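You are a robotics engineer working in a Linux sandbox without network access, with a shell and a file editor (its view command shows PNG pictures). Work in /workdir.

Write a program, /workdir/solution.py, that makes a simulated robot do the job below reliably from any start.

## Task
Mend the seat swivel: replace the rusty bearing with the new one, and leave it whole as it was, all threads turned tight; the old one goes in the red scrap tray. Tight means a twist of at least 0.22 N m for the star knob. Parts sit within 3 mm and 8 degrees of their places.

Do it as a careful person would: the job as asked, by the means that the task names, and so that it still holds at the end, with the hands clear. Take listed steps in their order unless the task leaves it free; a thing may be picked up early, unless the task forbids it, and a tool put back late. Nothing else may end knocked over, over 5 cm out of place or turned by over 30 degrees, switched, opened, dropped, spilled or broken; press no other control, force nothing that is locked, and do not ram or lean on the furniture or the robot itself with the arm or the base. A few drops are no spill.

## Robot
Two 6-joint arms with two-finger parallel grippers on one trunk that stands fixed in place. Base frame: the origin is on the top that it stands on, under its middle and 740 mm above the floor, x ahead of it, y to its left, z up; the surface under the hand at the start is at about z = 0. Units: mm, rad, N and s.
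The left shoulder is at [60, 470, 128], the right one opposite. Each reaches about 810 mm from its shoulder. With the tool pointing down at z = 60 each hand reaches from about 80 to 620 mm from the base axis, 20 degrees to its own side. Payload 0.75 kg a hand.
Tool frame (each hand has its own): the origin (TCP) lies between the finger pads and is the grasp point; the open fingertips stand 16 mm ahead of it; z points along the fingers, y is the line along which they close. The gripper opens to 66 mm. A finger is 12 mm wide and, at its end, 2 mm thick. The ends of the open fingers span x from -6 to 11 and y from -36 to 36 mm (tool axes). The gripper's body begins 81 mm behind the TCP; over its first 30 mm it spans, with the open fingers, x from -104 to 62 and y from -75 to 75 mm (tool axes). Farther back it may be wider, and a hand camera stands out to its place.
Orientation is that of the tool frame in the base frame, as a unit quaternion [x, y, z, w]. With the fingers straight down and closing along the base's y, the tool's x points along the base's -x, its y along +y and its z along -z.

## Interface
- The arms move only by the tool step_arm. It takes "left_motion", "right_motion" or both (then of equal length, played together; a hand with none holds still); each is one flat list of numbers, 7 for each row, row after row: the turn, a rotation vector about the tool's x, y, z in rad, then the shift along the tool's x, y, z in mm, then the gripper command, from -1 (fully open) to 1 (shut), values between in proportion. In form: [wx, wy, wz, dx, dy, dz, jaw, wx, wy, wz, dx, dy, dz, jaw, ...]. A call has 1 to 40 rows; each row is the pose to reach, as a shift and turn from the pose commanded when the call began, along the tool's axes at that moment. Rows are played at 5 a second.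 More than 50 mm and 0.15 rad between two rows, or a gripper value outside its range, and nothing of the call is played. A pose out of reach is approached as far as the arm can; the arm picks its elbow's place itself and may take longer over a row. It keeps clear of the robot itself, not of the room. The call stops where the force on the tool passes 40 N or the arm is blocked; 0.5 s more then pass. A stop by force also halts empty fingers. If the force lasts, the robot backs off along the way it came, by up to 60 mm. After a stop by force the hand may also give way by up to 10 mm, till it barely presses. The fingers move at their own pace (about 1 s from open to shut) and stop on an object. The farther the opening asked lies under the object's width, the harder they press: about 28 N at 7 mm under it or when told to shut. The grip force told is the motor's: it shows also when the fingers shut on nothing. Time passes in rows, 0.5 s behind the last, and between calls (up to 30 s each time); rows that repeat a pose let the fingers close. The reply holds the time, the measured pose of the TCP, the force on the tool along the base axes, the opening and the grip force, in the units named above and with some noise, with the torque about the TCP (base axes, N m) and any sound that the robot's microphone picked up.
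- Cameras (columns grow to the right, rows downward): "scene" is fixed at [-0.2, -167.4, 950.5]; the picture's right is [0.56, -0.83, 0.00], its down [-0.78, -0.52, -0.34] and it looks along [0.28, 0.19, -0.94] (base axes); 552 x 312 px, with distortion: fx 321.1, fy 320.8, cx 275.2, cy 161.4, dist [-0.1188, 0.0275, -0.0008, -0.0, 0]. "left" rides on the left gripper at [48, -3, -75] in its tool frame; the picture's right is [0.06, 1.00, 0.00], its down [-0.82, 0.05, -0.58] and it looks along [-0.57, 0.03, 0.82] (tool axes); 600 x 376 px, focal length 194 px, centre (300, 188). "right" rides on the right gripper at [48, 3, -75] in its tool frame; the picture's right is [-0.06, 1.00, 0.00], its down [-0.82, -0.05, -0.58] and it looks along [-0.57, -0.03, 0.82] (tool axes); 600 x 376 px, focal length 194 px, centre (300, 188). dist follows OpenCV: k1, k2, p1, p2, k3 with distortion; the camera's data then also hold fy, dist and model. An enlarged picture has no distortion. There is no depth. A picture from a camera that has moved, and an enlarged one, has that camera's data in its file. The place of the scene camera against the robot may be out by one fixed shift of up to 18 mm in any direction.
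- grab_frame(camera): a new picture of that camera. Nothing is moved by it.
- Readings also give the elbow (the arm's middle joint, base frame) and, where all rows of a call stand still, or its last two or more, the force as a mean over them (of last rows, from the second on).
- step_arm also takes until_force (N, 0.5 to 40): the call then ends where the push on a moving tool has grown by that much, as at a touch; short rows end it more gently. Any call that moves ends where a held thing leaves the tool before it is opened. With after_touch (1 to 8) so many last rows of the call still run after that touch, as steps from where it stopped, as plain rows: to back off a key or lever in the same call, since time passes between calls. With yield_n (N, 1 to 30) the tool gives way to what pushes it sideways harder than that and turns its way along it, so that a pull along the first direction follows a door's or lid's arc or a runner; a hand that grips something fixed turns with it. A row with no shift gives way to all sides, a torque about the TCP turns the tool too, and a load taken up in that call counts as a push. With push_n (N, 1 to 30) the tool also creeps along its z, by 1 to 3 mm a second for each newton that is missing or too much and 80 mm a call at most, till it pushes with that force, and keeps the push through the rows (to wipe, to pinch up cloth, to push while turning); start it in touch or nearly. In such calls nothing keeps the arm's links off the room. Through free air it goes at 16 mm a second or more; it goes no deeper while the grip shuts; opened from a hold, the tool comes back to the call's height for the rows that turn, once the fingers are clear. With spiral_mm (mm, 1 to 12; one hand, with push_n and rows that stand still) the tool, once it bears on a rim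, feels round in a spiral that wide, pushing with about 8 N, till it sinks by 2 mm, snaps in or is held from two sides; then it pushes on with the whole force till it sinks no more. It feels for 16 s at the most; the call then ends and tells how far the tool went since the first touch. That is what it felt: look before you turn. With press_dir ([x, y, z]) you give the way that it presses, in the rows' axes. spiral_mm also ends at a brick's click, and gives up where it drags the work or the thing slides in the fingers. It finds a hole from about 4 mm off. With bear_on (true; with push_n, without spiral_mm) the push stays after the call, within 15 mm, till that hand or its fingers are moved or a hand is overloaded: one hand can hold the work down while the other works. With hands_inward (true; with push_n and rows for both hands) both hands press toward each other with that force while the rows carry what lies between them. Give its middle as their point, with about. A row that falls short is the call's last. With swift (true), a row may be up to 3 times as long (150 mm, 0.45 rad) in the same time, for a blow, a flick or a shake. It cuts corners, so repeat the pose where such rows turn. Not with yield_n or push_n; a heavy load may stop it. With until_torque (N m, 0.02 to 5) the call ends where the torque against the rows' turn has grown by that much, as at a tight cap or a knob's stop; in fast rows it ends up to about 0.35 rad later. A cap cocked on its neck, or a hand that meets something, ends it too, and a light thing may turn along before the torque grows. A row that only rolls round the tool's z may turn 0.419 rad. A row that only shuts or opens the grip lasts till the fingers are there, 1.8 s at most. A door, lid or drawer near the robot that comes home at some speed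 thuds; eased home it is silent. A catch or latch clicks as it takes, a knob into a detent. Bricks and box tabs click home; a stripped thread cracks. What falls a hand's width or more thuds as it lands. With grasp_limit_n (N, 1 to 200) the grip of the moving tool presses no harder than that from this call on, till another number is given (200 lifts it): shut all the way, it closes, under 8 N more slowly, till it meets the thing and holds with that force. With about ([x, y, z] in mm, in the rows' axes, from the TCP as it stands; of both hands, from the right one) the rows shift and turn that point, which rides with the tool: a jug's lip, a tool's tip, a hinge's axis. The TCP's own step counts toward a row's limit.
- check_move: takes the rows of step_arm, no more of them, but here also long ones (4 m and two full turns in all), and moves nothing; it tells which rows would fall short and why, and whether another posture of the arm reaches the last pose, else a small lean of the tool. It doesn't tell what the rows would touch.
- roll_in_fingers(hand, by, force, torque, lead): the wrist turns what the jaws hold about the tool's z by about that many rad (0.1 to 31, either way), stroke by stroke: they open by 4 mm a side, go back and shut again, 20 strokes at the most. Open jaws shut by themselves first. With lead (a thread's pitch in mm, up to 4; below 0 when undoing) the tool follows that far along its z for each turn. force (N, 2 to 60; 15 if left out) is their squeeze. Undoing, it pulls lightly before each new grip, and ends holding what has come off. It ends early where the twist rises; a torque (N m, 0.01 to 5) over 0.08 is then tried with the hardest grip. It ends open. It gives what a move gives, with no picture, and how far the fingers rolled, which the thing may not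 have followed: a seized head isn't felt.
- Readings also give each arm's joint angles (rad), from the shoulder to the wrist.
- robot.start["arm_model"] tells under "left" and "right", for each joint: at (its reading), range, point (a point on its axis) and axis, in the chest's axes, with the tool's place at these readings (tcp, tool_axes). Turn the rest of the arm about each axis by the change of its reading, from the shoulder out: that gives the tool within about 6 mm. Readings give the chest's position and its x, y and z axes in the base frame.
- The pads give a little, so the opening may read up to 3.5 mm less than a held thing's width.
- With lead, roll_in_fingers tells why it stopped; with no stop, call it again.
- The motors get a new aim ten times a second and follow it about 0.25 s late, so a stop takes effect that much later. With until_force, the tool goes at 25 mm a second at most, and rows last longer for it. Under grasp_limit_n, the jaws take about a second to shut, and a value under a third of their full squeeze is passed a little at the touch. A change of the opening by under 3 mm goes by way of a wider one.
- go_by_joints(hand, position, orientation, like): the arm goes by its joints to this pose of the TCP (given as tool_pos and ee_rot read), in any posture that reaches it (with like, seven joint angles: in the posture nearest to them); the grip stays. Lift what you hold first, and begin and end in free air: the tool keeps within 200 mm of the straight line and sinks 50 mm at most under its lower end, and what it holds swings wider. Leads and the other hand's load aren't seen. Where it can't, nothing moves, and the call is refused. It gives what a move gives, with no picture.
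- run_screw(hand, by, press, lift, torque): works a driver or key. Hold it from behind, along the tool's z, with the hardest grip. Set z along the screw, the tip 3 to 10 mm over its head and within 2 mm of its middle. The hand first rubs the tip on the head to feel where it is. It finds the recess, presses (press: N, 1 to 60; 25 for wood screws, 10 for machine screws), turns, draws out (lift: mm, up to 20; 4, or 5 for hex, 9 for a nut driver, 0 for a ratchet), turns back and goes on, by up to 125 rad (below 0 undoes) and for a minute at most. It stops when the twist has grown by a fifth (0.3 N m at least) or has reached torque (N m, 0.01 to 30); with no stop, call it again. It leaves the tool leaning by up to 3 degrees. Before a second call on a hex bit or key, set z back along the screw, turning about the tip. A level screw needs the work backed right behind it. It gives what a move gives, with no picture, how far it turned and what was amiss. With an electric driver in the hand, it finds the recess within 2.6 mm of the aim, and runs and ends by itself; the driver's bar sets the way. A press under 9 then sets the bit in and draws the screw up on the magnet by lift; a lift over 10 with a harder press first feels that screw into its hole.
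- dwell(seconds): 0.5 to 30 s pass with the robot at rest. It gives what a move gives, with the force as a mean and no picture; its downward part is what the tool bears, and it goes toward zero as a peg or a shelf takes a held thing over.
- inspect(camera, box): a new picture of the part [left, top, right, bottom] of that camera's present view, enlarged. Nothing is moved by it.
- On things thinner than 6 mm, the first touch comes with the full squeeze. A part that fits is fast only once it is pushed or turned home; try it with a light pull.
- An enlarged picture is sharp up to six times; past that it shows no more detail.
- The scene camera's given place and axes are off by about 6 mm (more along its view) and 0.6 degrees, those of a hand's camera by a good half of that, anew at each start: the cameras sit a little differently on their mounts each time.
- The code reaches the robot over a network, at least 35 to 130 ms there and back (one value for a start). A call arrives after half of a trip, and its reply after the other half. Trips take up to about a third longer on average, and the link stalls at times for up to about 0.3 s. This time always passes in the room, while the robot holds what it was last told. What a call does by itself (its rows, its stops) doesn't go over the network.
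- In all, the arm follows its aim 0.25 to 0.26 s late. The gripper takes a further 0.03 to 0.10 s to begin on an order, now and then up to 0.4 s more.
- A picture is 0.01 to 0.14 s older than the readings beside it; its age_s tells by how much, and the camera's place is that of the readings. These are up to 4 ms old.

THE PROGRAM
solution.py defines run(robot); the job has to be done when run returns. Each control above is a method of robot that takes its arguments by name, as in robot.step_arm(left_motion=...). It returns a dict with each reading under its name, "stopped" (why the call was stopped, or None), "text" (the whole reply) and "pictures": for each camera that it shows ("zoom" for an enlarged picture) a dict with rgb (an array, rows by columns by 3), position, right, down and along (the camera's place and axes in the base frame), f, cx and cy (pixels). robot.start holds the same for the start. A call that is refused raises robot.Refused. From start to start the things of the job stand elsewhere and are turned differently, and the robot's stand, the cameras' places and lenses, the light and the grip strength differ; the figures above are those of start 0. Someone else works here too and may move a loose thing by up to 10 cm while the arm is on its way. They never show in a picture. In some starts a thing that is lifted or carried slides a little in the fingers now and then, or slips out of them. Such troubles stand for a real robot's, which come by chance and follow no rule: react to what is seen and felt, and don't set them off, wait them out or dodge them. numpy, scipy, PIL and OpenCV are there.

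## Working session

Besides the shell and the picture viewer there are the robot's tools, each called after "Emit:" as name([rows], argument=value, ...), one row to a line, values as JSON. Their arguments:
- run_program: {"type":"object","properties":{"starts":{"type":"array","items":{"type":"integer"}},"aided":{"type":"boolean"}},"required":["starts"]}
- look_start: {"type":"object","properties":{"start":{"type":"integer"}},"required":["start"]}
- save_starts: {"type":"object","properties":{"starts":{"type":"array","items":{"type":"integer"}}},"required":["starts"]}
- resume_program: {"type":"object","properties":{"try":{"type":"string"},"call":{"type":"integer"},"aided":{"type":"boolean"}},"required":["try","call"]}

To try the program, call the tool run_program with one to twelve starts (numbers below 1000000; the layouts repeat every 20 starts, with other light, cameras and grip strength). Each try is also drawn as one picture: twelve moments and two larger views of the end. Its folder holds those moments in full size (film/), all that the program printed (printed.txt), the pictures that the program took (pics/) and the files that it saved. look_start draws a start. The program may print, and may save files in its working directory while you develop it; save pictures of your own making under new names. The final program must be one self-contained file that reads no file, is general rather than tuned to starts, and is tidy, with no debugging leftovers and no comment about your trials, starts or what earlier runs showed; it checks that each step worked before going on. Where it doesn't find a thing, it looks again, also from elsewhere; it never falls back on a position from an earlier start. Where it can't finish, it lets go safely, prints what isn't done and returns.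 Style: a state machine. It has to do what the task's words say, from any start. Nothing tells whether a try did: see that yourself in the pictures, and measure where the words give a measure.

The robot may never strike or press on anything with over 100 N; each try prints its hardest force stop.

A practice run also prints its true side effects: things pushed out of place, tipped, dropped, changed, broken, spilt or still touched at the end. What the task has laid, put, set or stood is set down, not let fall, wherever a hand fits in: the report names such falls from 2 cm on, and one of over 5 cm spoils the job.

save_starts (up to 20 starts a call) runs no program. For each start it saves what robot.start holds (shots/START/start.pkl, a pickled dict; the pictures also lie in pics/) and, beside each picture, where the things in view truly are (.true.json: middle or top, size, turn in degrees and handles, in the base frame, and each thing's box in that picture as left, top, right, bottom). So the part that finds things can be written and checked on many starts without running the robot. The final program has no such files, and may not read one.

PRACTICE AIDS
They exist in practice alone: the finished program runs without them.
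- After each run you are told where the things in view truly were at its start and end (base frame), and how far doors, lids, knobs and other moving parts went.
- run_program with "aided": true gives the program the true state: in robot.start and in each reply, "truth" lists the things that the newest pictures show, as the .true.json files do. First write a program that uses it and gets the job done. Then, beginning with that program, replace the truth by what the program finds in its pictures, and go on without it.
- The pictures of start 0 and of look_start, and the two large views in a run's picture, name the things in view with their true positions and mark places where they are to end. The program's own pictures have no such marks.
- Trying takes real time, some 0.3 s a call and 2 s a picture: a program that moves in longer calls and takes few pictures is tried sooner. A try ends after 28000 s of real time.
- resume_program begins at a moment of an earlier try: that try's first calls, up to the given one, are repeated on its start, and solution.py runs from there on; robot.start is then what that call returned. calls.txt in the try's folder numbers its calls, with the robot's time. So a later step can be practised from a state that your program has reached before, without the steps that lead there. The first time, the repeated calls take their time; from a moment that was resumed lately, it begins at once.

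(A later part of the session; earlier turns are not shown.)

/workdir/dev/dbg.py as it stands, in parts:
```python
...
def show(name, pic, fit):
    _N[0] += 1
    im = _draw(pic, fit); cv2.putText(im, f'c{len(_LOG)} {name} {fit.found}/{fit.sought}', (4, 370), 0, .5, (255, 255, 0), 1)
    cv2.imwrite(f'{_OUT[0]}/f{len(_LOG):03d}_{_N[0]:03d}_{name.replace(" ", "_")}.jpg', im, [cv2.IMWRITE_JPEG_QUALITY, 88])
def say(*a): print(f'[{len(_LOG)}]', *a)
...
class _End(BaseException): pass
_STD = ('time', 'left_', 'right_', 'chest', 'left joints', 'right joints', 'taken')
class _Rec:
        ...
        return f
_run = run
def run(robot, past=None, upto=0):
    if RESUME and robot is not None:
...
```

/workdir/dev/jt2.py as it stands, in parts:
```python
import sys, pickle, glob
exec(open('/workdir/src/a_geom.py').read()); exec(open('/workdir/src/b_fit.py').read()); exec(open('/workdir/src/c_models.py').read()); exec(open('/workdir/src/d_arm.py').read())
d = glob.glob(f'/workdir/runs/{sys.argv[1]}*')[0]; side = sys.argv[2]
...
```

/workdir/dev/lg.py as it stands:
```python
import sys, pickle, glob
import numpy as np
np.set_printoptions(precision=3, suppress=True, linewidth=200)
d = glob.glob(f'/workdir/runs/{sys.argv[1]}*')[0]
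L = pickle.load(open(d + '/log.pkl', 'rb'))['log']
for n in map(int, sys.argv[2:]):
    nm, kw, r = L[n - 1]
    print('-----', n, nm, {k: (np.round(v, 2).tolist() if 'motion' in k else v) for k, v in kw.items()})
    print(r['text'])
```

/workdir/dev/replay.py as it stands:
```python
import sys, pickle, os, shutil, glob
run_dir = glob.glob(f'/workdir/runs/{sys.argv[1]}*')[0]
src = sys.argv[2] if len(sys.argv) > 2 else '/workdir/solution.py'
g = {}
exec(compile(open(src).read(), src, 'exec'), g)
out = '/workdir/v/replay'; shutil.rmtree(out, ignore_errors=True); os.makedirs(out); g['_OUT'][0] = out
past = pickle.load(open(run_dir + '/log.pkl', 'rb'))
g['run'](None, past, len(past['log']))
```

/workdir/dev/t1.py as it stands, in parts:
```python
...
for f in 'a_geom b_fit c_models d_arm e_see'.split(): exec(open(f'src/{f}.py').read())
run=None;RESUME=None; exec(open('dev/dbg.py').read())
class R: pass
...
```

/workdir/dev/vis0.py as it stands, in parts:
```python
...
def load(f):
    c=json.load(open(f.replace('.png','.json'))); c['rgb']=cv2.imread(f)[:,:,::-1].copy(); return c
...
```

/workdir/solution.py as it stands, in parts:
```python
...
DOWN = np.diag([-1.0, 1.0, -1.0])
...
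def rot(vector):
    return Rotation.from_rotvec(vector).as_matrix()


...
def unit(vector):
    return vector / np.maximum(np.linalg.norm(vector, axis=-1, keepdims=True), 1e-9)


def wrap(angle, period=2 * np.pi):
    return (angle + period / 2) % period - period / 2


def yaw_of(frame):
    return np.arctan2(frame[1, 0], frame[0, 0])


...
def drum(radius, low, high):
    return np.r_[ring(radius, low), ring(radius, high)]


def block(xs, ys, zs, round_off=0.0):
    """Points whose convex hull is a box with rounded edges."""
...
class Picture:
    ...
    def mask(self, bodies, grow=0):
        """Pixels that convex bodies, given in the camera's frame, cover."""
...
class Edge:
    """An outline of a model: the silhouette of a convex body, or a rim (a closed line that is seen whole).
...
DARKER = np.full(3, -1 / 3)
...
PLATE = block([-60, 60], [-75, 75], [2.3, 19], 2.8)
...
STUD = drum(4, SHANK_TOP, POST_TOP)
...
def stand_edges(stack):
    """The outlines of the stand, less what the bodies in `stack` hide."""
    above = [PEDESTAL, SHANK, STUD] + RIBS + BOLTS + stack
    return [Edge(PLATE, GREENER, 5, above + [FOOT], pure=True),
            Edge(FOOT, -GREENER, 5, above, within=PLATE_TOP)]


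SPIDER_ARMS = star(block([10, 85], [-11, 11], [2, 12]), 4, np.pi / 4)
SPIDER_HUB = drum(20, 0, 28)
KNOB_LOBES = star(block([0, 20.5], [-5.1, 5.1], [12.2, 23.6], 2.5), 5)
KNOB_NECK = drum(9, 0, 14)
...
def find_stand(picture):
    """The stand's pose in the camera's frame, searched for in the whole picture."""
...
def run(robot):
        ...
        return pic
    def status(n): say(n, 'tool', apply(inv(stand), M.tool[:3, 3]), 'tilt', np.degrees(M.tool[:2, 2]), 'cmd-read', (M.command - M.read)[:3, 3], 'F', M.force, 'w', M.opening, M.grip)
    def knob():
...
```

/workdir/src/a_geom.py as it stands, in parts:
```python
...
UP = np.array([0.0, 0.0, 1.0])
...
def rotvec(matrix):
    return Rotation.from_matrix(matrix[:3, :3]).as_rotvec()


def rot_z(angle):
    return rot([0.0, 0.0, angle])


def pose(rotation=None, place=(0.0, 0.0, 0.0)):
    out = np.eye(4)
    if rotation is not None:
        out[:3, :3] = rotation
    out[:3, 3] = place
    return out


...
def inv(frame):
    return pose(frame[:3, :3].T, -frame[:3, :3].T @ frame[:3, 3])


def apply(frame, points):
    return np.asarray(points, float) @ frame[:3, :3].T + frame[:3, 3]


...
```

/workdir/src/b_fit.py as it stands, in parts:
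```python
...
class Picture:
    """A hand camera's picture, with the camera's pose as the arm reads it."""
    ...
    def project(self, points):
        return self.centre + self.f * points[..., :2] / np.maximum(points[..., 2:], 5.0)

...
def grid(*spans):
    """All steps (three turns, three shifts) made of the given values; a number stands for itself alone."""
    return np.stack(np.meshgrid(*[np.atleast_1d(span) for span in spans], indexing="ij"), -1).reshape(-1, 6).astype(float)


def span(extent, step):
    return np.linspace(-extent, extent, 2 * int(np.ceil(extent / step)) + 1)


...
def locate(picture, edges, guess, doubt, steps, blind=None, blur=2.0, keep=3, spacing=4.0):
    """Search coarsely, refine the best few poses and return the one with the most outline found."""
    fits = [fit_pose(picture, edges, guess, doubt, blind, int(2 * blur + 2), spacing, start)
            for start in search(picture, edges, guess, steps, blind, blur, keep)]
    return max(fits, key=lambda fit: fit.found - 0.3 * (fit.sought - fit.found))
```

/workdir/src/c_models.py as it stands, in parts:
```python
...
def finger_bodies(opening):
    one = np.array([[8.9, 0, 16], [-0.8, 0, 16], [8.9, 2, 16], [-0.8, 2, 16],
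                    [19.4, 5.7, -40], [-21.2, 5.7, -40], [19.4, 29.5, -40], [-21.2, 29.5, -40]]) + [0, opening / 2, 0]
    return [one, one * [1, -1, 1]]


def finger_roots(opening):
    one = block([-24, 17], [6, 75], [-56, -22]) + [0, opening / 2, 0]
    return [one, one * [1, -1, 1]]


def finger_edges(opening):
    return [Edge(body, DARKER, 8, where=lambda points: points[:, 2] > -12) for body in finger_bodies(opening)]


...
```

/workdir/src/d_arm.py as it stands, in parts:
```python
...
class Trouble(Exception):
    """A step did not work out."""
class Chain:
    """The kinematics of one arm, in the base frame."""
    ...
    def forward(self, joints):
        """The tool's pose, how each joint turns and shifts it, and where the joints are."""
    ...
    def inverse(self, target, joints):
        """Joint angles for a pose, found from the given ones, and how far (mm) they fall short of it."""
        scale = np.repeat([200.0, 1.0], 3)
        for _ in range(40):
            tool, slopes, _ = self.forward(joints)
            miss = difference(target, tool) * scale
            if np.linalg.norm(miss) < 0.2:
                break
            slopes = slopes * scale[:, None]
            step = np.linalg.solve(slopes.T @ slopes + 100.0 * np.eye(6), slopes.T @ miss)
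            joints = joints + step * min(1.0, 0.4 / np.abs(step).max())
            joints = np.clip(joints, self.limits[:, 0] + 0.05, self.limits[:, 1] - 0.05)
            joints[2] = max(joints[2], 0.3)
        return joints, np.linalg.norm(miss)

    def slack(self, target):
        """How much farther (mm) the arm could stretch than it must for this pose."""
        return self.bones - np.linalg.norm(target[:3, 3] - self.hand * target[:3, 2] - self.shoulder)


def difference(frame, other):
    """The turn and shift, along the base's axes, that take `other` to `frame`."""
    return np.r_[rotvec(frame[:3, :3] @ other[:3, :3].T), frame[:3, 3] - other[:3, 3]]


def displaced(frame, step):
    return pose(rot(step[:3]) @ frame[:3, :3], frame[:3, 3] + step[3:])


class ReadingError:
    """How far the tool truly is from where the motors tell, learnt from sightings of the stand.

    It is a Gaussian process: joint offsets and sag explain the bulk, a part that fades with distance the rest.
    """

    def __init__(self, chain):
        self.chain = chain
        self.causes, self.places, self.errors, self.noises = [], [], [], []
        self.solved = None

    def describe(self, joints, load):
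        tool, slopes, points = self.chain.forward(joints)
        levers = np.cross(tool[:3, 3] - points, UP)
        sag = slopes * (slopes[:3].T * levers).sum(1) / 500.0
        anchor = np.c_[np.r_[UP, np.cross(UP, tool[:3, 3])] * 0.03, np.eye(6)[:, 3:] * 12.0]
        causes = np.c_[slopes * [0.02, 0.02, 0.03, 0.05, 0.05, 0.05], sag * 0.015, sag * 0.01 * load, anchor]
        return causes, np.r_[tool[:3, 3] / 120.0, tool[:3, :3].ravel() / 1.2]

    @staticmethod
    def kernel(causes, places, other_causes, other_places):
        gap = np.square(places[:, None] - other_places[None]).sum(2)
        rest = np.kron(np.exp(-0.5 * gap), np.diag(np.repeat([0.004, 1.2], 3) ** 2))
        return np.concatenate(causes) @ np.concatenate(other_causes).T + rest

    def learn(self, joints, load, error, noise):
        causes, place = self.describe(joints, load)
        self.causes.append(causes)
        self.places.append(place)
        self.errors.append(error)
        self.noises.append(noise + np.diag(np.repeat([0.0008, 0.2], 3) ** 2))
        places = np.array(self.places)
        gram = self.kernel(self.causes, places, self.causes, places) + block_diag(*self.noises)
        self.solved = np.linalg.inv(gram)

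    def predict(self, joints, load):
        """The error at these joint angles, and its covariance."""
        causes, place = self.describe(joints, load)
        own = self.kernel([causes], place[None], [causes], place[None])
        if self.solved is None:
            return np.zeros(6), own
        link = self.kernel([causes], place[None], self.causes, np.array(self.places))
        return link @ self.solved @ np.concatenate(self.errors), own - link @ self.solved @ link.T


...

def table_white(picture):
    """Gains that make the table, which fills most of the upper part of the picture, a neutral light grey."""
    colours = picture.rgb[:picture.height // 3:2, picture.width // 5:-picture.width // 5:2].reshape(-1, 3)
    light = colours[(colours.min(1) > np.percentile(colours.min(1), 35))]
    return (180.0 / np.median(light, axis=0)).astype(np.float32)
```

```bash
cd /workdir && python3 - <<'EOF'
import re
s = open('src/d_arm.py').read()
a = s.index('class ReadingError:'); b = s.index('def table_white')
new = '''class ReadingError:
    """How far the tool truly is from where the motors tell, learnt from sightings of the stand.

    It is a Gaussian process: joint offsets and sag explain the bulk, a part that fades with distance the rest.
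    The stand may slide a little whenever it is handled, so each such time begins a new epoch.
    """

    def __init__(self, chain):
        self.chain = chain
        self.epoch = 0.0
        self.sightings, self.errors, self.noises = [], [], []
        self.weights = None

    def describe(self, joints, load):
        tool, slopes, points = self.chain.forward(joints)
        levers = np.cross(tool[:3, 3] - points, UP)
        sag = slopes * (slopes[:3].T * levers).sum(1) / 500.0
        swivel = np.r_[UP, np.cross(UP, tool[:3, 3] - [350.0, 0.0, 0.0])]
        slide = np.c_[swivel * 0.01, np.eye(6)[:, 3:5]]
        causes = np.c_[slopes * [0.02, 0.02, 0.03, 0.05, 0.05, 0.05], sag * 0.015, sag * 0.02 * load,
                       swivel * 0.04, np.eye(6)[:, 3:] * 12.0]
        return causes, slide, np.r_[tool[:3, 3] / 120.0, tool[:3, :3].ravel() / 1.2], self.epoch

    @staticmethod
    def kernel(these, those):
        (causes, slides, places, epochs), (causes2, slides2, places2, epochs2) = zip(*these), zip(*those)
        gap = np.square(np.array(places)[:, None] - np.array(places2)[None]).sum(2)
        rest = np.kron(np.exp(-0.5 * gap), np.diag(np.repeat([0.004, 1.2], 3) ** 2))
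        drift = np.kron(np.minimum.outer(epochs, epochs2), np.ones((6, 6)))
        return np.concatenate(causes) @ np.concatenate(causes2).T + rest + drift * (
            np.concatenate(slides) @ np.concatenate(slides2).T)

    def learn(self, joints, load, error, noise):
        self.sightings.append(self.describe(joints, load))
        self.errors.append(error)
        self.noises.append(noise + np.diag(np.repeat([0.0008, 0.15], 3) ** 2))
        gram = self.kernel(self.sightings, self.sightings) + block_diag(*self.noises)
        self.weights = np.linalg.solve(gram, np.concatenate(self.errors))

    def predict(self, joints, load):
        if self.weights is None:
            return np.zeros(6)
        return self.kernel([self.describe(joints, load)], self.sightings) @ self.weights


class Arm:
    """One arm with its gripper and camera. Poses given to it and told by it are true ones, not readings."""

    # Friction lets each joint rest this far (rad) to either side of its command, and makes a small step this uncertain.
    PLAY = np.array([0.003, 0.015, 0.009, 0.0035, 0.0035, 0.003])
    JUMP = np.array([0.0006, 0.005, 0.003, 0.0012, 0.0012, 0.0015])
    SUBSETS = [np.flatnonzero(chosen) for chosen in itertools.product((0, 1), repeat=6)][1:]

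    def __init__(self, robot, side):
        self.robot, self.side = robot, side
        self.chain = Chain(robot.start["arm_model"][side], np.array(robot.start["chest position"], float))
        self.error = ReadingError(self.chain)
        self.note(robot.start)
        self.resume()
        self.jaw = -1.0
        self.load = 0.0
        self.view = Picture(robot.start["pictures"][side])
        self.told_mount = inv(self.read) @ self.view.read
        self.mount = self.told_mount
        self.white = table_white(self.view)

    def note(self, reply):
        side = self.side
        self.read = pose(Rotation.from_quat(reply[side + "_ee_rot"]).as_matrix(), reply[side + "_tool_pos"])
        self.joints = np.array(reply[side + "_joint angles"], float)[self.chain.used]
        self.force = np.array(reply[side + "_contact_force"], float)
        self.torque = np.array(reply[side + "_wrist_torque"], float)
        self.opening = float(reply[side + "_grip_width"])
        self.grip = float(reply[side + "_gripper_force"])

    def resume(self):
        """Take the measured pose as the commanded one, as the robot does after a stop."""
        self.command = self.read
        self.aim = self.chain.inverse(self.command, self.joints)[0]
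        self.lag = np.zeros(6)

    @property
    def tool(self):
        return displaced(self.read, self.error.predict(self.joints, self.load))

    def reading_for(self, target):
        """What the motors will tell when the tool is truly at the target."""
        reading, joints = displaced(target, -self.error.predict(self.joints, self.load)), self.joints
        for _ in range(2):
            joints, _ = self.chain.inverse(reading, joints)
            reading = displaced(target, -self.error.predict(joints, self.load))
        return reading

    def play(self, commands, **options):
        """Play poses as rows. The reply tells whether something stopped them."""
        rows = []
        for command in commands:
            relative = inv(self.command) @ command
            rows += [*rotvec(relative), *relative[:3, 3], self.jaw]
            aim = self.chain.inverse(command, self.aim)[0]
            self.lag, self.aim = np.clip(self.lag + aim - self.aim, -self.PLAY, self.PLAY), aim
        reply = self.robot.step_arm(**{self.side + "_motion": [float(value) for value in rows]}, **options)
        self.note(reply)
        self.command = commands[-1]
        if reply["stopped"] or "out of reach" in reply["text"] or "push_n" in options:
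            self.resume()
        return reply

    def glide(self, command, pace=30.0, **options):
        """Send the command along a straight line, easing in and out."""
        origin, way = self.command, difference(command, self.command)
        count = max(np.linalg.norm(way[3:]) / pace, np.linalg.norm(way[:3]) / 0.125)
        if count <= 2:
            shares = np.arange(1, max(int(np.ceil(count)), 1) + 1)
        else:
            shares = np.cumsum(np.r_[0.5, np.ones(int(np.ceil(count)) - 1), 0.5])
        commands = [displaced(origin, way * share / shares[-1]) for share in shares] + [command]
        for first in range(0, len(commands), 20):
            reply = self.play(commands[first:first + 20], **options)
            if reply["stopped"]:
                break
        return reply

    def go(self, target, pace=30.0, **options):
        return self.glide(self.reading_for(target), pace, **options)

    def turn_joints(self, step, pace=12.0):
        """Change the joints' commands by this step, and note how much of it friction has swallowed."""
        lag, joints = self.lag, self.joints
        way = difference(self.chain.forward(self.aim + step)[0], self.chain.forward(self.aim)[0])
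        reply = self.glide(displaced(self.command, way), pace)
        if not reply["stopped"]:
            self.lag = np.clip(lag + step - (self.joints - joints), -self.PLAY, self.PLAY)
        return reply

    def correction(self, miss, tolerance):
        """The joint step that best makes up a miss, sparing the joints whose friction would do more harm than good."""
        slopes = self.chain.forward(self.joints)[1] / tolerance[:, None]
        miss = miss / tolerance
        harm = np.square(slopes * self.JUMP).sum(0)
        best, least = np.zeros(6), miss @ miss
        for some in self.SUBSETS:
            step = np.linalg.lstsq(slopes[:, some], miss, rcond=None)[0]
            cost = np.square(miss - slopes[:, some] @ step).sum() + harm[some].sum()
            if cost < least:
                best, least = np.zeros(6), cost
                best[some] = step
        return best

    def settle(self, target, across=0.5, height=1.5, tilt=0.012, tries=8):
        """Correct in small steps until the tool is at the target in spite of the joints' friction."""
        tolerance = np.array([tilt, tilt, tilt, across, across, height])
        stuck = np.zeros(6)
        for _ in range(tries):
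            miss = difference(target, self.tool)
            step = self.correction(miss, tolerance)
            if (np.abs(miss) < tolerance).all() or not step.any():
                break
            way, joints = np.sign(step), self.joints
            kick = np.where(step != 0, way * self.PLAY * (1 + 0.3 * (stuck == way)) - self.lag, 0.0)
            if self.turn_joints(step + kick)["stopped"]:
                break
            stuck = np.where((self.joints - joints) * way < 0.3 * np.abs(step), way, 0.0)
            SERVO(self, target, step, kick, joints)
        return (np.abs(difference(target, self.tool)) < 2 * tolerance).all()

    def roll(self, angle, step=0.4, sink=0.0, **options):
        """Turn the wrist about the tool's axis, sinking along it on the way."""
        count = max(int(np.ceil(abs(angle) / step)), 1)
        origin = self.command
        commands = [origin @ pose(rot_z(angle * share), (0, 0, sink * share)) for share in np.arange(1, count + 1) / count]
        most = min(int(2.9 / step), 40)
        for first in range(0, count, most):
            reply = self.play(commands[first:first + most], **options)
            if reply["stopped"]:
                break
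        return reply

    def set_jaw(self, opening, **options):
        self.jaw = float(np.clip(1.0 - opening / 33.0, -1.0, 1.0))
        return self.play([self.command] * 2, **options)

    def look(self, points=None, margin=12):
        """A picture, enlarged around the given points if there are any. It knows the camera's true pose."""
        if points is None:
            data = self.robot.grab_frame(camera=self.side)["pictures"][self.side]
        else:
            pixels = self.view.project(apply(inv(self.tool @ self.mount), points))
            size = np.array([self.view.width, self.view.height], float)
            low, high = np.clip(pixels.min(0) - margin, 0, size), np.clip(pixels.max(0) + margin, 0, size)
            half = size / 2 * np.clip(((high - low) / size).max(), 0.2, 1.0)
            middle = np.clip((low + high) / 2, half, size - half)
            box = [int(round(value)) for value in (*(middle - half), *(middle + half))]
            data = self.robot.inspect(camera=self.side, box=box)["pictures"]["zoom"]
        return self.adopt(Picture(data))

    def adopt(self, picture):
        picture.white = self.white
        picture.camera = self.tool @ self.mount
        picture.hand = [apply(inv(self.mount), body) for body in finger_bodies(self.opening) + finger_roots(self.opening)]
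        return picture

    def calibrate(self):
        """Find how the camera sits on the hand, from where it sees the open fingertips."""
        tips = np.concatenate(finger_bodies(self.opening))
        picture = self.look(apply(self.tool, tips[tips[:, 2] > 0]), 40)
        steps = grid(0, 0, 0, span(13, 1), span(11, 1), span(14, 2))
        fit = locate(picture, finger_edges(self.opening), inv(self.told_mount), [0.003] * 3 + [8] * 3, steps,
                     blur=3.5, spacing=3)
        if fit.share > 0.7:
            self.mount = inv(fit.frame)
        return fit.share > 0.7


'''
s = s[:a] + new + s[b:]
s = s.replace("if np.linalg.norm(miss) < 0.2:", "if np.linalg.norm(miss) < 0.01:").replace("100.0 * np.eye(6)", "10.0 * np.eye(6)")
open('src/d_arm.py', 'w').write(s)
g = open('src/a_geom.py').read()
open('src/a_geom.py', 'w').write('import itertools\n\n' + g)
EOF
python3 dev/lg.py 004 5 | head -30; python3 - <<'EOF'
import pickle
L=pickle.load(open('/workdir/runs/004_start0/log.pkl','rb'))['log']
r=L[46][2]; print({k:v for k,v in r.items() if k not in('text','pictures')})
r=L[48][2]; print({k:(v if k!='pictures' else {a:{b:c for b,c in p.items() if b!='rgb'} for a,p in v.items()}) for k,v in r.items()})
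EOF
```

```text
----- 5 inspect {'camera': 'right', 'box': [174, 60, 427, 219]}
2.36 times; it has an f, cx and cy of its own
{'stopped': None, 'time': 30.6, 'left_tool_pos': [232.1, 283.6, 244.8], 'left_ee_rot': [0.4, 0.916, -0.029, 0.005], 'left_contact_force': [1.8, -1.5, -0.1], 'left_wrist_torque': [0.06, 0.0, -0.02], 'left_grip_width': 65.9, 'left_gripper_force': 0.1, 'left_joint angles': [0.785, -0.365, 0.0, 1.888, 0.051, 1.592, -0.038], 'left_elbow': [24.1, 506.0, 430.3], 'right_tool_pos': [347.5, -6.4, 134.2], 'right_ee_rot': [-0.513, 0.858, 0.019, 0.008], 'right_contact_force': [6.6, 11.6, 2.0], 'right_wrist_torque': [-0.17, 0.18, -0.02], 'right_grip_width': 65.9, 'right_gripper_force': 0.0, 'right_joint angles': [1.005, 0.705, 0.0, 0.813, 0.028, 1.593, -0.072], 'right_elbow': [188.0, -267.0, 318.2], "right joints allow a turn about the tool's z of": [3.142, -2.967], 'chest position': [-0.0, -0.1, 128.2], 'chest axes': [[1.0, 0.0, 0.0], [0.0, 1.0, 0.0], [0.0, 0.0, 1.0]]}
{'stopped': None, 'text': '1.80 times; it has an f, cx and cy of its own', '1.80 times; it has an f, cx and cy of its own': '', 'pictures': {'zoom': {'position': array([376.3,  26.6, 188.7]), 'right': array([ 0.7615, -0.648 , -0.0156]), 'down': array([-0.5332, -0.64  ,  0.5533]), 'along': array([-0.3686, -0.413 , -0.8328]), 'f': 349.2, 'cx': 310.8, 'cy': 185.3, 'age_s': 0.045}}}
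```

```bash
cd /workdir && cat > /tmp/t.py <<'EOF'
import pickle
for f in 'a_geom b_fit c_models d_arm'.split(): exec(open(f'/workdir/src/{f}.py').read())
np.set_printoptions(precision=2, suppress=True, linewidth=200)
P = pickle.load(open('/workdir/runs/004_start0/log.pkl','rb')); last=P['start']
rd = lambda r: pose(Rotation.from_quat(r['right_ee_rot']).as_matrix(), r['right_tool_pos'])
cam = lambda d: pose(Rotation.from_matrix(np.array([d["right"], d["down"], d["along"]], float).T).as_matrix(), d['position'])
m0 = inv(rd(last)) @ cam(last['pictures']['right']); print(m0[:3,3])
for n,(nm,kw,r) in enumerate(P['log'],1):
    if 'right_tool_pos' in r: last=r
    if kw.get('camera')=='right':
        d=list(r['pictures'].values())[0]; m=inv(rd(last))@cam(d); print(n, nm, 'right_tool_pos' in r, m[:3,3], 1e3*difference(m,m0)[:3], np.array(last['right_tool_pos']), last['right_joint angles'][-1])
EOF
python3 /tmp/t.py
```

```text
[ 48.93   2.45 -73.94]
2 inspect False [ 49.03   2.55 -74.04] [-1.32  1.32 -0.38] [ 300.2 -185.9  284.4] 0.864
5 inspect False [ 47.83   3.87 -74.25] [0.79 1.01 0.15] [300.3 -63.3 194.4] -0.03
7 inspect False [ 48.16   3.49 -74.09] [ 2.5  -0.16 -1.23] [340.4  -7.3 165.5] -0.056
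8 inspect False [ 47.99   3.36 -73.78] [ 2.52  0.12 -1.48] [340.4  -7.3 165.5] -0.056
10 inspect False [ 48.48   3.88 -74.3 ] [ 2.28 -0.18 -0.86] [341.4  -7.3 165. ] -0.058
12 inspect False [ 48.48   3.88 -74.3 ] [ 2.35 -0.21 -0.83] [341.4  -7.2 165. ] -0.058
14 inspect False [ 48.53   3.97 -74.2 ] [ 2.43 -0.22 -0.18] [341.5  -7.2 165. ] -0.056
16 inspect False [ 48.3    3.75 -74.19] [ 2.9   0.25 -0.63] [340.4  -6.4 164.9] -0.054
18 inspect False [ 48.3    3.75 -74.19] [ 2.97  0.5  -0.71] [340.4  -6.3 164.7] -0.054
20 inspect False [ 48.28   3.5  -74.23] [0.35 0.7  0.57] [340.7  -5.9 164.4] -0.056
22 inspect False [ 48.27   3.51 -74.43] [0.49 0.25 0.84] [341.5  -6.3 164.2] -0.056
24 inspect False [ 48.47   3.63 -74.14] [0.6  0.43 1.48] [343.6  -7.5 164.3] -0.059
26 inspect False [ 48.23   3.64 -74.43] [0.49 0.51 1.03] [344.5  -8.2 164. ] -0.063
28 inspect False [ 48.33   3.37 -74.14] [0.72 0.38 0.99] [345.5  -8.7 164.2] -0.065
38 inspect False [ 48.53   3.61 -74.1 ] [ 2.21  0.72 -0.05] [348.   -7.8 127. ] -0.066
39 inspect False [ 48.54   3.6  -74.  ] [2.21 0.83 0.04] [348.   -7.8 127. ] -0.066
49 inspect False [ 47.51   1.75 -74.23] [-1.64  3.33 -1.74] [346.5  -8.  113.3] -3.058
51 inspect False [ 47.36   2.27 -74.29] [-0.64  5.22  0.77] [344.3  -8.4 117.6] -3.061
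52 grab_frame False [ 47.35   2.27 -74.39] [-0.59  5.23  0.77] [344.3  -8.4 117.6] -3.061
58 inspect False [ 48.21   3.7  -74.19] [1.68 0.32 0.77] [ 295.4 -123.    99.5] -0.124
59 grab_frame False [ 48.26   3.79 -74.09] [1.69 0.18 1.69] [ 295.4 -123.    99.5] -0.124
61 grab_frame False [ 48.4    3.74 -74.24] [2.34 0.53 0.41] [ 261.4 -129.3  154.4] -0.082
63 inspect False [ 48.5    3.65 -74.46] [ 1.58  2.06 -1.04] [346.2  -5.1 165.9] -0.084
64 inspect False [ 48.32   3.75 -74.66] [ 1.64  1.47 -1.04] [346.2  -5.1 165.9] -0.084
65 grab_frame False [ 48.28   3.66 -74.66] [ 1.63  1.36 -1.06] [346.2  -5.1 165.9] -0.084
68 inspect False [ 48.38   3.45 -74.08] [1.37 0.53 0.96] [347.9  -7.1 125.2] -0.075
77 inspect False [ 48.66   3.8  -74.29] [ 1.69  0.3  -0.86] [347.5  -8.3 117.8] -0.07
78 grab_frame False [ 48.66   3.8  -74.29] [ 1.72  0.4  -0.87] [347.5  -8.3 117.8] -0.07
80 inspect False [ 48.44   3.81 -74.46] [ 1.56  2.71 -0.95] [347.1  -8.3 117.2] -0.066
81 grab_frame False [ 48.44   3.81 -74.36] [ 1.56  2.74 -0.95] [347.1  -8.3 117.2] -0.066
83 inspect False [ 48.2    3.57 -74.1 ] [ 1.15  0.7  -0.71] [346.7  -8.  159.9] -0.075
84 grab_frame False [ 48.2    3.57 -74.1 ] [ 1.15  0.7  -0.71] [346.7  -8.  159.9] -0.075
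90 inspect False [ 48.21   3.66 -74.24] [ 1.75  0.45 -1.3 ] [210.9 -91.1  58.4] -0.07
91 grab_frame False [ 48.21   3.66 -74.24] [ 1.75  0.45 -1.3 ] [210.9 -91.1  58.4] -0.07
93 grab_frame False [ 48.31   3.31 -74.45] [ 1.34  0.59 -0.53] [210.7 -89.4 152.8] -0.063
95 inspect False [ 47.67   3.67 -74.33] [1.79 2.92 0.38] [347.4  -8.  165.7] -0.628
96 inspect False [ 47.59   3.57 -74.22] [1.74 3.07 0.35] [347.4  -8.  165.7] -0.628
97 grab_frame False [ 47.49   3.56 -74.22] [1.79 3.   0.38] [347.4  -8.  165.7] -0.628
102 inspect False [ 47.9    3.42 -74.29] [ 2.39 -0.83  0.07] [347.6  -7.9 111.2] -0.635
111 inspect False [ 48.17   3.57 -74.21] [ 2.92  0.59 -2.05] [347.9  -5.9 107.6] -0.632
112 grab_frame False [ 48.27   3.58 -74.22] [ 2.83  0.66 -2.08] [347.9  -5.9 107.6] -0.632
114 inspect False [ 47.75   3.88 -74.22] [2.8  2.27 0.21] [347.7  -7.  105.5] -0.632
115 grab_frame False [ 47.75   3.88 -74.22] [2.81 2.27 0.26] [347.7  -7.  105.5] -0.632
117 inspect False [ 48.06   3.78 -74.32] [1.78 1.99 0.57] [348.2  -5.9 170.5] -0.632
118 grab_frame False [ 48.06   3.78 -74.32] [1.78 1.96 0.57] [348.2  -5.9 170.5] -0.632
124 inspect False [ 47.6    3.49 -74.23] [ 2.42  1.51 -0.74] [204.    8.5  54. ] -0.627
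125 grab_frame False [ 47.6    3.49 -74.23] [ 2.42  1.51 -0.74] [204.    8.5  54. ] -0.627
127 grab_frame False [ 47.71   3.87 -74.44] [2.43 2.54 0.22] [204.1  12.6 149.5] -0.628
129 inspect False [ 48.55   3.54 -74.55] [1.45 0.79 0.51] [348.9  -6.6 165.5] -0.072
130 inspect False [ 48.46   3.59 -74.65] [1.44 0.5  0.52] [348.9  -6.6 165.5] -0.072
131 grab_frame False [ 48.46   3.59 -74.65] [1.47 0.48 0.48] [348.9  -6.6 165.5] -0.072
139 inspect False [ 48.45   3.58 -73.86] [ 3.37  0.99 -0.54] [347.8  -7.5  87.5] -0.072
148 inspect False [ 48.29   3.72 -74.04] [ 0.28  1.62 -0.23] [348.2  -7.7  73.4] -0.073
149 grab_frame False [ 48.37   3.68 -74.04] [ 0.28  1.62 -0.23] [348.2  -7.7  73.4] -0.073
151 inspect False [ 48.42   3.77 -74.14] [ 0.18  1.92 -0.19] [348.3  -7.7  73.2] -0.073
152 grab_frame False [ 48.42   3.77 -74.14] [ 0.18  1.92 -0.19] [348.3  -7.7  73.2] -0.073
154 inspect False [ 48.42   3.18 -74.26] [ 0.62  0.9  -0.66] [347.9  -6.9 160.1] -0.07
155 grab_frame False [ 48.42   3.18 -74.26] [ 0.59  0.92 -0.68] [347.9  -6.9 160.1] -0.07
161 inspect False [ 48.89   3.24 -74.28] [ 0.67  0.36 -1.06] [ 318.5 -282.    59.9] -0.063
162 grab_frame False [ 48.89   3.24 -74.28] [ 0.67  0.39 -1.06] [ 318.5 -282.    59.9] -0.063
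164 grab_frame False [ 48.68   3.47 -74.3 ] [1.21 1.76 0.86] [ 320.7 -279.9  154. ] -0.059
166 inspect False [ 47.99   3.77 -74.33] [ 1.75  0.23 -0.5 ] [347.5  -8.2 159.9] -0.065
167 inspect False [ 47.85   3.73 -74.43] [ 1.81 -0.51 -0.6 ] [347.5  -8.2 159.9] -0.065
168 grab_frame False [ 47.85   3.73 -74.43] [ 1.82 -0.63 -0.65] [347.5  -8.2 159.9] -0.065
170 inspect False [ 48.12   3.63 -74.37] [ 1.22  0.49 -0.11] [309.6 -68.3 129.7] -0.066
171 inspect False [ 48.24   3.59 -74.31] [ 1.32 -1.28 -0.11] [309.6 -68.3 129.7] -0.066
173 inspect False [ 48.22   3.53 -74.78] [ 2.66  1.07 -1.85] [314.9 -64.3 134.1] -0.079
174 inspect False [ 48.3    3.54 -74.72] [ 2.5   0.99 -3.18] [314.9 -64.3 134.1] -0.079
175 inspect False [ 48.35   3.49 -74.8 ] [ 2.47  0.96 -3.72] [314.9 -64.3 134.1] -0.079
```

```bash
cd /workdir && python3 - <<'EOF'
s = open('src/d_arm.py').read()
s = s.replace('''        causes = np.c_[slopes * [0.02, 0.02, 0.03, 0.05, 0.05, 0.05], sag * 0.015, sag * 0.02 * load,
                       swivel * 0.04, np.eye(6)[:, 3:] * 12.0]''', '''        mount = block_diag(tool[:3, :3] * 0.005, tool[:3, :3] * 0.3)
        causes = np.c_[slopes * [0.02, 0.02, 0.03, 0.05, 0.05, 0.05], sag * 0.015, sag * 0.02 * load, mount,
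                       swivel * 0.04, np.eye(6)[:, 3:] * 12.0]''')
open('src/d_arm.py', 'w').write(s)
s = open('dev/dbg.py').read()
s = s.replace("_STD = ('time',", "_STD = ('stops so far', 'time',")
s = s.replace("_run = run\n", '''VERBOSE = [True]
def SERVO(arm, target, step, kick, joints):
    if VERBOSE[0]:
        m = difference(target, arm.tool)
        say('   servo', np.round(1e3 * step), 'kick', np.round(1e3 * kick), 'moved', np.round(1e3 * (arm.joints - joints)), 'miss', np.degrees(m[:3]), m[3:])
_run = run
''')
open('dev/dbg.py', 'w').write(s)
EOF
cat > dev/e4.py <<'EOF'

def hand_pose(arm, place, turn=0.0, lean=0.0):
    out = np.asarray(place, float) - arm.chain.shoulder
    return pose(rot_z(np.arctan2(out[1], out[0]) + turn) @ rot([0, -lean, 0]) @ DOWN, place)

def learn(arm, picture, fit, stand, trust=0.1):
    tool = stand @ inv(fit.frame) @ inv(arm.mount)
    lever = tool[:3, 3] - stand[:3, 3]
    slopes = np.block([[np.eye(3), np.zeros((3, 3))], [np.cross(np.eye(3), lever).T, np.eye(3)]]) @ block_diag(stand[:3, :3], stand[:3, :3])
    before = arm.tool
    arm.error.learn(arm.joints, arm.load, difference(tool, arm.read), trust * slopes @ fit.covariance @ slopes.T)
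    d = difference(tool, before); e = difference(arm.tool, arm.read)
    say('sight', arm.side, fit.found, fit.sought, 'innov', np.degrees(d[:3]), d[3:], 'err', np.degrees(e[:3]), e[3:], 'J6', round(arm.joints[5], 2))

def run(robot):
    arms = [Arm(robot, s) for s in ('left', 'right')]
    seen = []
    for a in arms:
        say(a.calibrate(), a.mount[:3, 3])
        pic = a.adopt(a.view); fit = find_stand(pic); W = pic.camera @ fit.frame
        level = rot_z(yaw_of(W)) @ W[:3, :3].T
        place = a.read[:3, 3] + level @ (W[:3, 3] - a.read[:3, 3])
        seen.append((pic, fit, np.r_[place[:2], yaw_of(W)]))
    m = np.mean([s[2] for s in seen], 0); stand = pose(rot_z(m[2]), (m[0], m[1], 0)); say([s[2] for s in seen])
    for a, s in zip(arms, seen): learn(a, s[0], s[1], stand, 1.0)
    arms.sort(key=lambda a: -a.chain.slack(pose(DOWN, stand[:3, 3] + [0, 0, 150])))
    M, O = arms
    S = stand[:3, 3]
    stack = [drum(26, 56, 72), drum(21, 120, 134), drum(15, 100, 110), SPIDER_HUB + [0, 0, 72]] + [b + [0, 0, 72] for b in SPIDER_ARMS]
    def sight(a, extra=[]):
        pic = a.look(apply(stand, np.r_[PLATE, STUD]), 16)
        fit = locate(pic, stand_edges(stack + extra), inv(pic.camera) @ stand, [.03] * 3 + [15] * 3, grid(0, 0, span(.03, .03), span(10, 2), span(10, 2), span(6, 6)), pic.mask(pic.hand, 5), 3.0)
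        show('stand', pic, fit)
        if fit.share > .6 and fit.found > 40: learn(a, pic, fit, stand)
        pic.camera = a.tool @ a.mount
        return pic
    def status(n, M=M): say(n, 'tool', apply(inv(stand), M.tool[:3, 3]), 'tilt', np.degrees(M.tool[:2, 2]), 'cmd-read', (M.command - M.read)[:3, 3], 'F', M.force, 'T', M.torque, 'w', M.opening, M.grip)
    def knob(z=114):
        pic = M.look(apply(stand, drum(30, 100, 150)), 10); best = None
        E = [Edge(b, DARKER, 6, [KNOB_NECK] + [x for x in KNOB_LOBES if x is not b]) for b in KNOB_LOBES]
        for yaw in np.arange(6) * np.pi / 15:
            f = locate(pic, E, inv(pic.camera) @ stand @ pose(rot_z(yaw), (0, 0, z)), [.02, .02, .3, 5, 5, 10], grid(0, 0, span(.07, .07), span(4, 1), span(4, 1), span(8, 1.5)), pic.mask(pic.hand, 5), 4., keep=1)
            if best is None or f.found > best.found: best = f
        show('knob', pic, best); K = inv(stand) @ pic.camera @ best.frame; say('knob', best.found, best.sought, K[:3, 3], np.degrees(rotvec(K)))
        return stand @ K
    O.go(hand_pose(O, [230, np.sign(O.chain.shoulder[1]) * 290, 250]))
    out = unit((S - M.chain.shoulder) * [1, 1, 0]); az = np.arctan2(out[1], out[0])
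    M.go(hand_pose(M, S - 70 * out + [0, 0, 200])); sight(M)
    M.go(hand_pose(M, S + [0, 0, 160])); status('above'); sight(M); K = knob()
    M.roll(2.4); sight(M); K = knob()
    lobe = 2 * np.pi / 5
    for k in range(14):
        # tool x along a lobe's opposite gap
        now = yaw_of(M.tool)
        want = now + wrap(yaw_of(K) + np.pi / 2 + np.pi - now, lobe) if k == 0 else now + wrap(first + yaw_of(K) - now, lobe)
        if k == 0:
            want = now + wrap(yaw_of(K) + np.pi - now, lobe); first = want - yaw_of(K)
        T = pose(rot_z(want) @ np.diag([1., -1, -1]), (S[0], S[1], K[2, 3] + 26))
        if k == 0: M.go(T, 12); status('down')
        M.settle(T, height=2); status('settled')
        M.set_jaw(0); status('shut'); M.error.epoch += 1
        if k == 0:
            knob()
            for j in range(4): M.roll(-0.06); status('crack')
        r = M.roll(-4 * lobe + (0.24 if k == 0 else 0)); status('rolled')
        if r['stopped']: return
        z = M.tool[2, 3]; c = M.command
        r = M.glide(displaced(c, np.r_[0, 0, 0, 0, 0, 10.]), 5); status('pull')
        if r['stopped']: return
        if M.tool[2, 3] - z > 3:
            M.glide(displaced(M.command, np.r_[0, 0, 0, 0, 0, 4.]), 5); status('pull2')
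            if M.tool[2, 3] - z > 6: break
        M.glide(c, 5); status('relax')
        M.set_jaw(66); status('open')
        M.roll(4 * lobe); status('back')
        if k % 3 == 0: sight(M)
        K = knob(K[2, 3] + 1)
    else: return
    def photo(n, M=M):
        status(n, M); M.look(apply(M.tool, drum(40, -5, 35)), 10)
    def carry(to, z, turn=0, lean=0, M=M):
        p = M.tool[:3, 3].copy(); p[2] = max(p[2], z); T = pose(M.tool[:3, :3], p)
        if M.go(T, 8)['stopped']: raise Trouble()
        status('up', M); M.settle(T, 2, 3); photo('lifted', M); M.look()
        if abs(M.joints[5]) > 1: M.roll(-M.joints[5])
        M.go(hand_pose(M, p - 50 * out + [0, 0, 15], turn, lean)); sight(M, [apply(inv(stand) @ M.tool, drum(30, -5, 35))]); M.look(apply(stand, drum(22, 50, 125)), 8)
        M.go(hand_pose(M, [to[0], to[1], z], turn, lean)); M.go(hand_pose(M, [to[0], to[1], to[2] + 30], turn, lean)); photo('low', M)
        for dz in (15, 6, 0, -4, -8): M.go(hand_pose(M, [to[0], to[1], to[2] + dz], turn, lean), 5); status(f'lower {dz}', M)
        M.go(hand_pose(M, [to[0], to[1], to[2] - 2], turn, lean), 5); photo('relaxed', M)
        M.set_jaw(66); photo('open', M); M.go(hand_pose(M, [to[0], to[1], 75], turn, lean), 15); status('over', M); M.look(drum(45, 0, 30) + [to[0], to[1], 0]); M.go(hand_pose(M, [to[0], to[1], 175], turn, lean)); M.look()
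    def take(z, turn=0, lean=0):
        M.go(hand_pose(M, S + [0, 0, 165], turn, lean)); sight(M); photo('above')
        T = hand_pose(M, S + [0, 0, z + 15], turn, lean); M.go(T, 15); status('near'); M.settle(T, 1, 3); sight(M)
        T = hand_pose(M, S + [0, 0, z], turn, lean); M.settle(T, height=1); photo('at'); M.set_jaw(0); photo('shut'); M.error.epoch += 1
    stack.pop(1); carry([225, -150, 26], 160)
    take(118.5); stack.pop(1); carry([150, -150, 17.5], 155)
    take(104, 0, .14); stack = stack[:1]; carry([165, -20, 32], 168, 0, .14)
    take(76, 0, .14); stack = []; carry([300, -276, 24], 160, 0, .14)
    M.go(hand_pose(M, S + [0, 0, 165])); sight(M); M.look(apply(stand, drum(22, 50, 125)), 8)
    M.go(hand_pose(M, S - 70 * out + [0, 0, 140], 0, 0.4)); sight(M); M.look(apply(stand, drum(12, 50, 125)), 8)
    M.go(hand_pose(M, S - 70 * out + [0, 0, 130], 0, 0.8)); sight(M); M.look(apply(stand, drum(12, 50, 125)), 8); M.look(apply(stand, drum(10, 95, 125)), 4)
    M.go(hand_pose(M, [250, -290, 230]))
    B = np.array([274 + S[0] - 349, 179 + S[1] + 11, 0])
    O.go(hand_pose(O, B + [0, 0, 150], 0, .2)); O.look(); O.look(drum(45, 0, 30) + B)
    O.go(hand_pose(O, B + [0, 0, 70], 0, .2)); O.look(); O.look(drum(45, 0, 30) + B)
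    O.go(hand_pose(O, B + [0, 0, 150], 0, .2))
    O.go(hand_pose(O, S + [0, 0, 165], 0, .25)); sight(O); O.look(apply(stand, drum(22, 50, 125)), 8)
    O.go(hand_pose(O, [230, 290, 250]))
RESUME=None
EOF
cat src/[a-e]_*.py dev/e4.py dev/dbg.py > solution.py && python3 dev/replay.py 004 2>&1 | head -30
```

```text
[1] True [ 48.52  -0.11 -69.48]
[2] True [ 47.22   4.54 -76.7 ]
[2] [array([333.43,  -4.93,  -0.  ]), array([330.76,  -5.46,   0.07])]
[2] sight left 108 140 innov [ 4.08 -2.39  2.07] [-5.3  -2.74  7.45] err [ 2.79 -1.66  1.74] [-0.83  4.33  5.37] J6 1.05
[2] sight right 108 147 innov [-3.31  0.97 -2.19] [-5.43  1.54 12.09] err [-2.04  0.58 -2.04] [-6.76 -4.12  6.38] J6 0.86
[5] sight right 208 215 innov [-1.12  0.9  -0.11] [-5.55  7.98 -2.32] err [-3.18  1.08 -1.98] [-9.23  3.42  3.76] J6 -0.03
[6] above tool [ -3.55   1.89 166.51] tilt [-0.31 -0.7 ] cmd-read [ 3.58 -1.9  -6.45] F [-10.  -14.3  -5. ] T [ 0.23 -0.06 -0.02] w 65.9 0.0
[7] sight right 203 206 innov [ 1.11 -1.52  0.04] [-3.74 -1.73 -1.04] err [-2.45  0.4  -2.09] [-13.95   3.04   0.24] J6 -0.06
[8] knob 102 165 [  1.05   1.03 109.31] [ 0.35 -0.07 53.99]
[10] sight right 204 207 innov [ 0.42 -0.75  0.04] [-2.19 -0.9  -0.13] err [-2.28  0.13 -2.08] [-14.79   2.73   0.19] J6 -0.06
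REPLAY DIVERGES at 11 step_arm inspect
real 1 cpu 2 calls 10 pics 6
```

Emit:
run_program(starts=[0])

```text
start 0: the program ran to its end; ended at 292 s after 281 calls; force stops 0; side effects: none; picture: runs/005_start0/film.png
truly, at the start (base frame, mm): new bearing middle [274.0, 179.0, 8.0], turned -180.0 degrees; seat spider middle [349.0, -11.0, 86.0], turned -90.0 degrees; brass collar middle [349.0, -11.0, 105.0], turned -90.0 degrees; star knob middle [349.0, -12.0, 121.0], turned -90.0 degrees; rusty bearing middle [349.0, -11.0, 64.0], turned -90.0 degrees; scrap top [315.0, -278.0, 4.0], turned -117.0 degrees; red scrap tray middle [315.0, -278.0, 15.0], turned -117.0 degrees; swivel stand middle [349.0, -11.0, 60.0], turned -90.0 degrees; leaflet middle [645.0, -19.0, 133.0], turned -88.0 degrees
truly, at the end (base frame, mm): new bearing middle [274.0, 179.0, 8.0], turned -180.0 degrees; seat spider middle [185.0, -20.0, 14.0], turned -73.0 degrees; brass collar middle [165.0, -148.0, 5.0], turned -83.0 degrees; star knob middle [240.0, -151.0, 12.0], turned -85.0 degrees; rusty bearing middle [307.0, -276.0, 12.0], turned -110.0 degrees; scrap top [313.0, -277.0, 4.0], turned -116.0 degrees; red scrap tray middle [313.0, -277.0, 15.0], turned -116.0 degrees; yellow duster middle [278.0, 478.0, 25.0], its own corners [[383.0, 517.0, 5.0], [331.0, 433.0, 29.0], [223.0, 416.0, 39.0], [223.0, 545.0, 61.0]], 21% lying open; cloth tub middle [389.0, 474.0, 40.0], turned -90.0 degrees; green cloth middle [478.0, 483.0, 34.0], its own corners [[509.0, 479.0, 5.0], [455.0, 398.0, 7.0], [545.0, 405.0, 53.0], [495.0, 580.0, 62.0]], 26% lying open; swivel stand middle [349.0, -11.0, 60.0], turned -90.0 degrees; orange t-shirt middle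 [406.0, -629.0, 44.0], its own corners (two of the hem, then the upper outer ends) [[414.0, -723.0, 3.0], [388.0, -619.0, 2.0], [533.0, -710.0, 12.0], [347.0, -697.0, 1.0]], the middle of its top edge [438.0, -519.0, 4.0], 12% lying open
[-0.19  0.02 76.14] tilt [4.32 7.34] cmd-read [0.05 0.51 0.67] F [-5.9 -9.2 -0.5] T [ 0.19 -0.17 -0.02] w 51.5 27.3
[237] up tool [  0.49  -0.92 142.43] tilt [3.52 5.52] cmd-read [-0.74  0.96 17.59] F [-0.3 -0.2 -6.7] T [ 0.26 -0.04 -0.02] w 51.5 28.1
[238]    servo [  0. -32.   0.   5.  -4.  -3.] kick [ 0. -0.  0.  7. -7. -5.] moved [  0. -22.  -9.   8.  -2.  -5.] miss [-0.03 -0.29 -0.24] [ 0.06 -1.34  2.54]
[238] lifted tool [ -0.21   1.37 157.46] tilt [4.01 7.39] cmd-read [-1.68  0.61 20.54] F [ 1.5  2.1 -6. ] T [ 0.16 -0.17 -0.04] w 51.5 27.9
[242] sight right 151 151 innov [-0.98  0.05 -0.05] [ 0.52  2.23 -0.7 ] err [-2.17  0.74 -1.84] [-13.39   3.35   0.63] J6 -0.07
[245] low tool [ -37.78 -268.37   57.39] tilt [6.37 5.44] cmd-read [-1.21 -2.24 -3.41] F [ 0.7 -0.7  3.5] T [-0.1   0.22 -0.03] w 51.5 27.8
[247] lower 15 tool [ -37.3  -267.98   42.19] tilt [6.39 5.4 ] cmd-read [-1.69 -2.62 -3.22] F [0.6 1.  2.2] T [-0.13  0.18  0.03] w 51.5 28.0
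[248] lower 6 tool [ -37.81 -268.4    32.61] tilt [6.47 5.5 ] cmd-read [-1.17 -2.2  -2.63] F [0.3 0.8 1.9] T [-0.18  0.13  0.02] w 51.5 27.5
[249] lower 0 tool [ -37.44 -268.07   27.49] tilt [6.46 5.53] cmd-read [-1.56 -2.51 -3.5 ] F [1.6 0.  3.6] T [-0.2   0.15  0.04] w 51.5 27.6
[250] lower -4 tool [ -35.76 -266.71   26.41] tilt [6.9  5.96] cmd-read [-3.25 -3.89 -6.42] F [-2.1 -2.4 14.6] T [-0.31  0.25  0.07] w 51.5 27.7
[251] lower -8 tool [ -35.22 -266.31   25.62] tilt [7.11 6.32] cmd-read [-3.84 -4.27 -9.63] F [-3.8 -2.6 19.8] T [-0.25  0.25  0.03] w 51.5 27.7
[252] relaxed tool [ -35.51 -266.75   25.86] tilt [6.95 6.12] cmd-read [-3.56 -3.75 -3.96] F [ 0.9 -0.4  2.3] T [ 0.23 -0.27  0.03] w 51.5 27.6
[254] open tool [ -36.39 -267.58   25.59] tilt [6.79 5.91] cmd-read [-2.66 -2.95 -3.66] F [ 0.  -0.1  2.7] T [ 0.16 -0.12 -0.05] w 65.9 0.1
[256] over tool [ -41.01 -271.52   68.86] tilt [5.57 4.67] cmd-read [2.11 0.96 6.11] F [ 1.  -0.3 -6. ] T [ 0.22 -0.15 -0.06] w 65.9 0.0
[261] sight right 405 405 innov [ 0.1  -0.15  0.04] [-0.72  0.72  0.15] err [-2.13 -0.05 -2.33] [-16.87   3.16   0.22] J6 -0.08
[264] sight right 247 284 innov [ 0.01 -0.69 -0.04] [-3.41 -0.04  0.93] err [-1.59  1.36 -1.08] [-15.55   4.66   0.21] J6 -0.06
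[267] sight right 298 302 innov [0.57 0.4  0.32] [ 2.22  0.9  -2.8 ] err [-0.31  2.84  0.58] [-17.04   8.5   -3.23] J6 -0.14
[279] sight left 462 462 innov [ 1.2  -3.19 -0.56] [-12.99  -3.76  -8.06] err [ 4.05 -4.83 -0.13] [-14.02   1.65  -4.61] J6 -0.02
real 342 cpu 8 calls 281 pics 82
```

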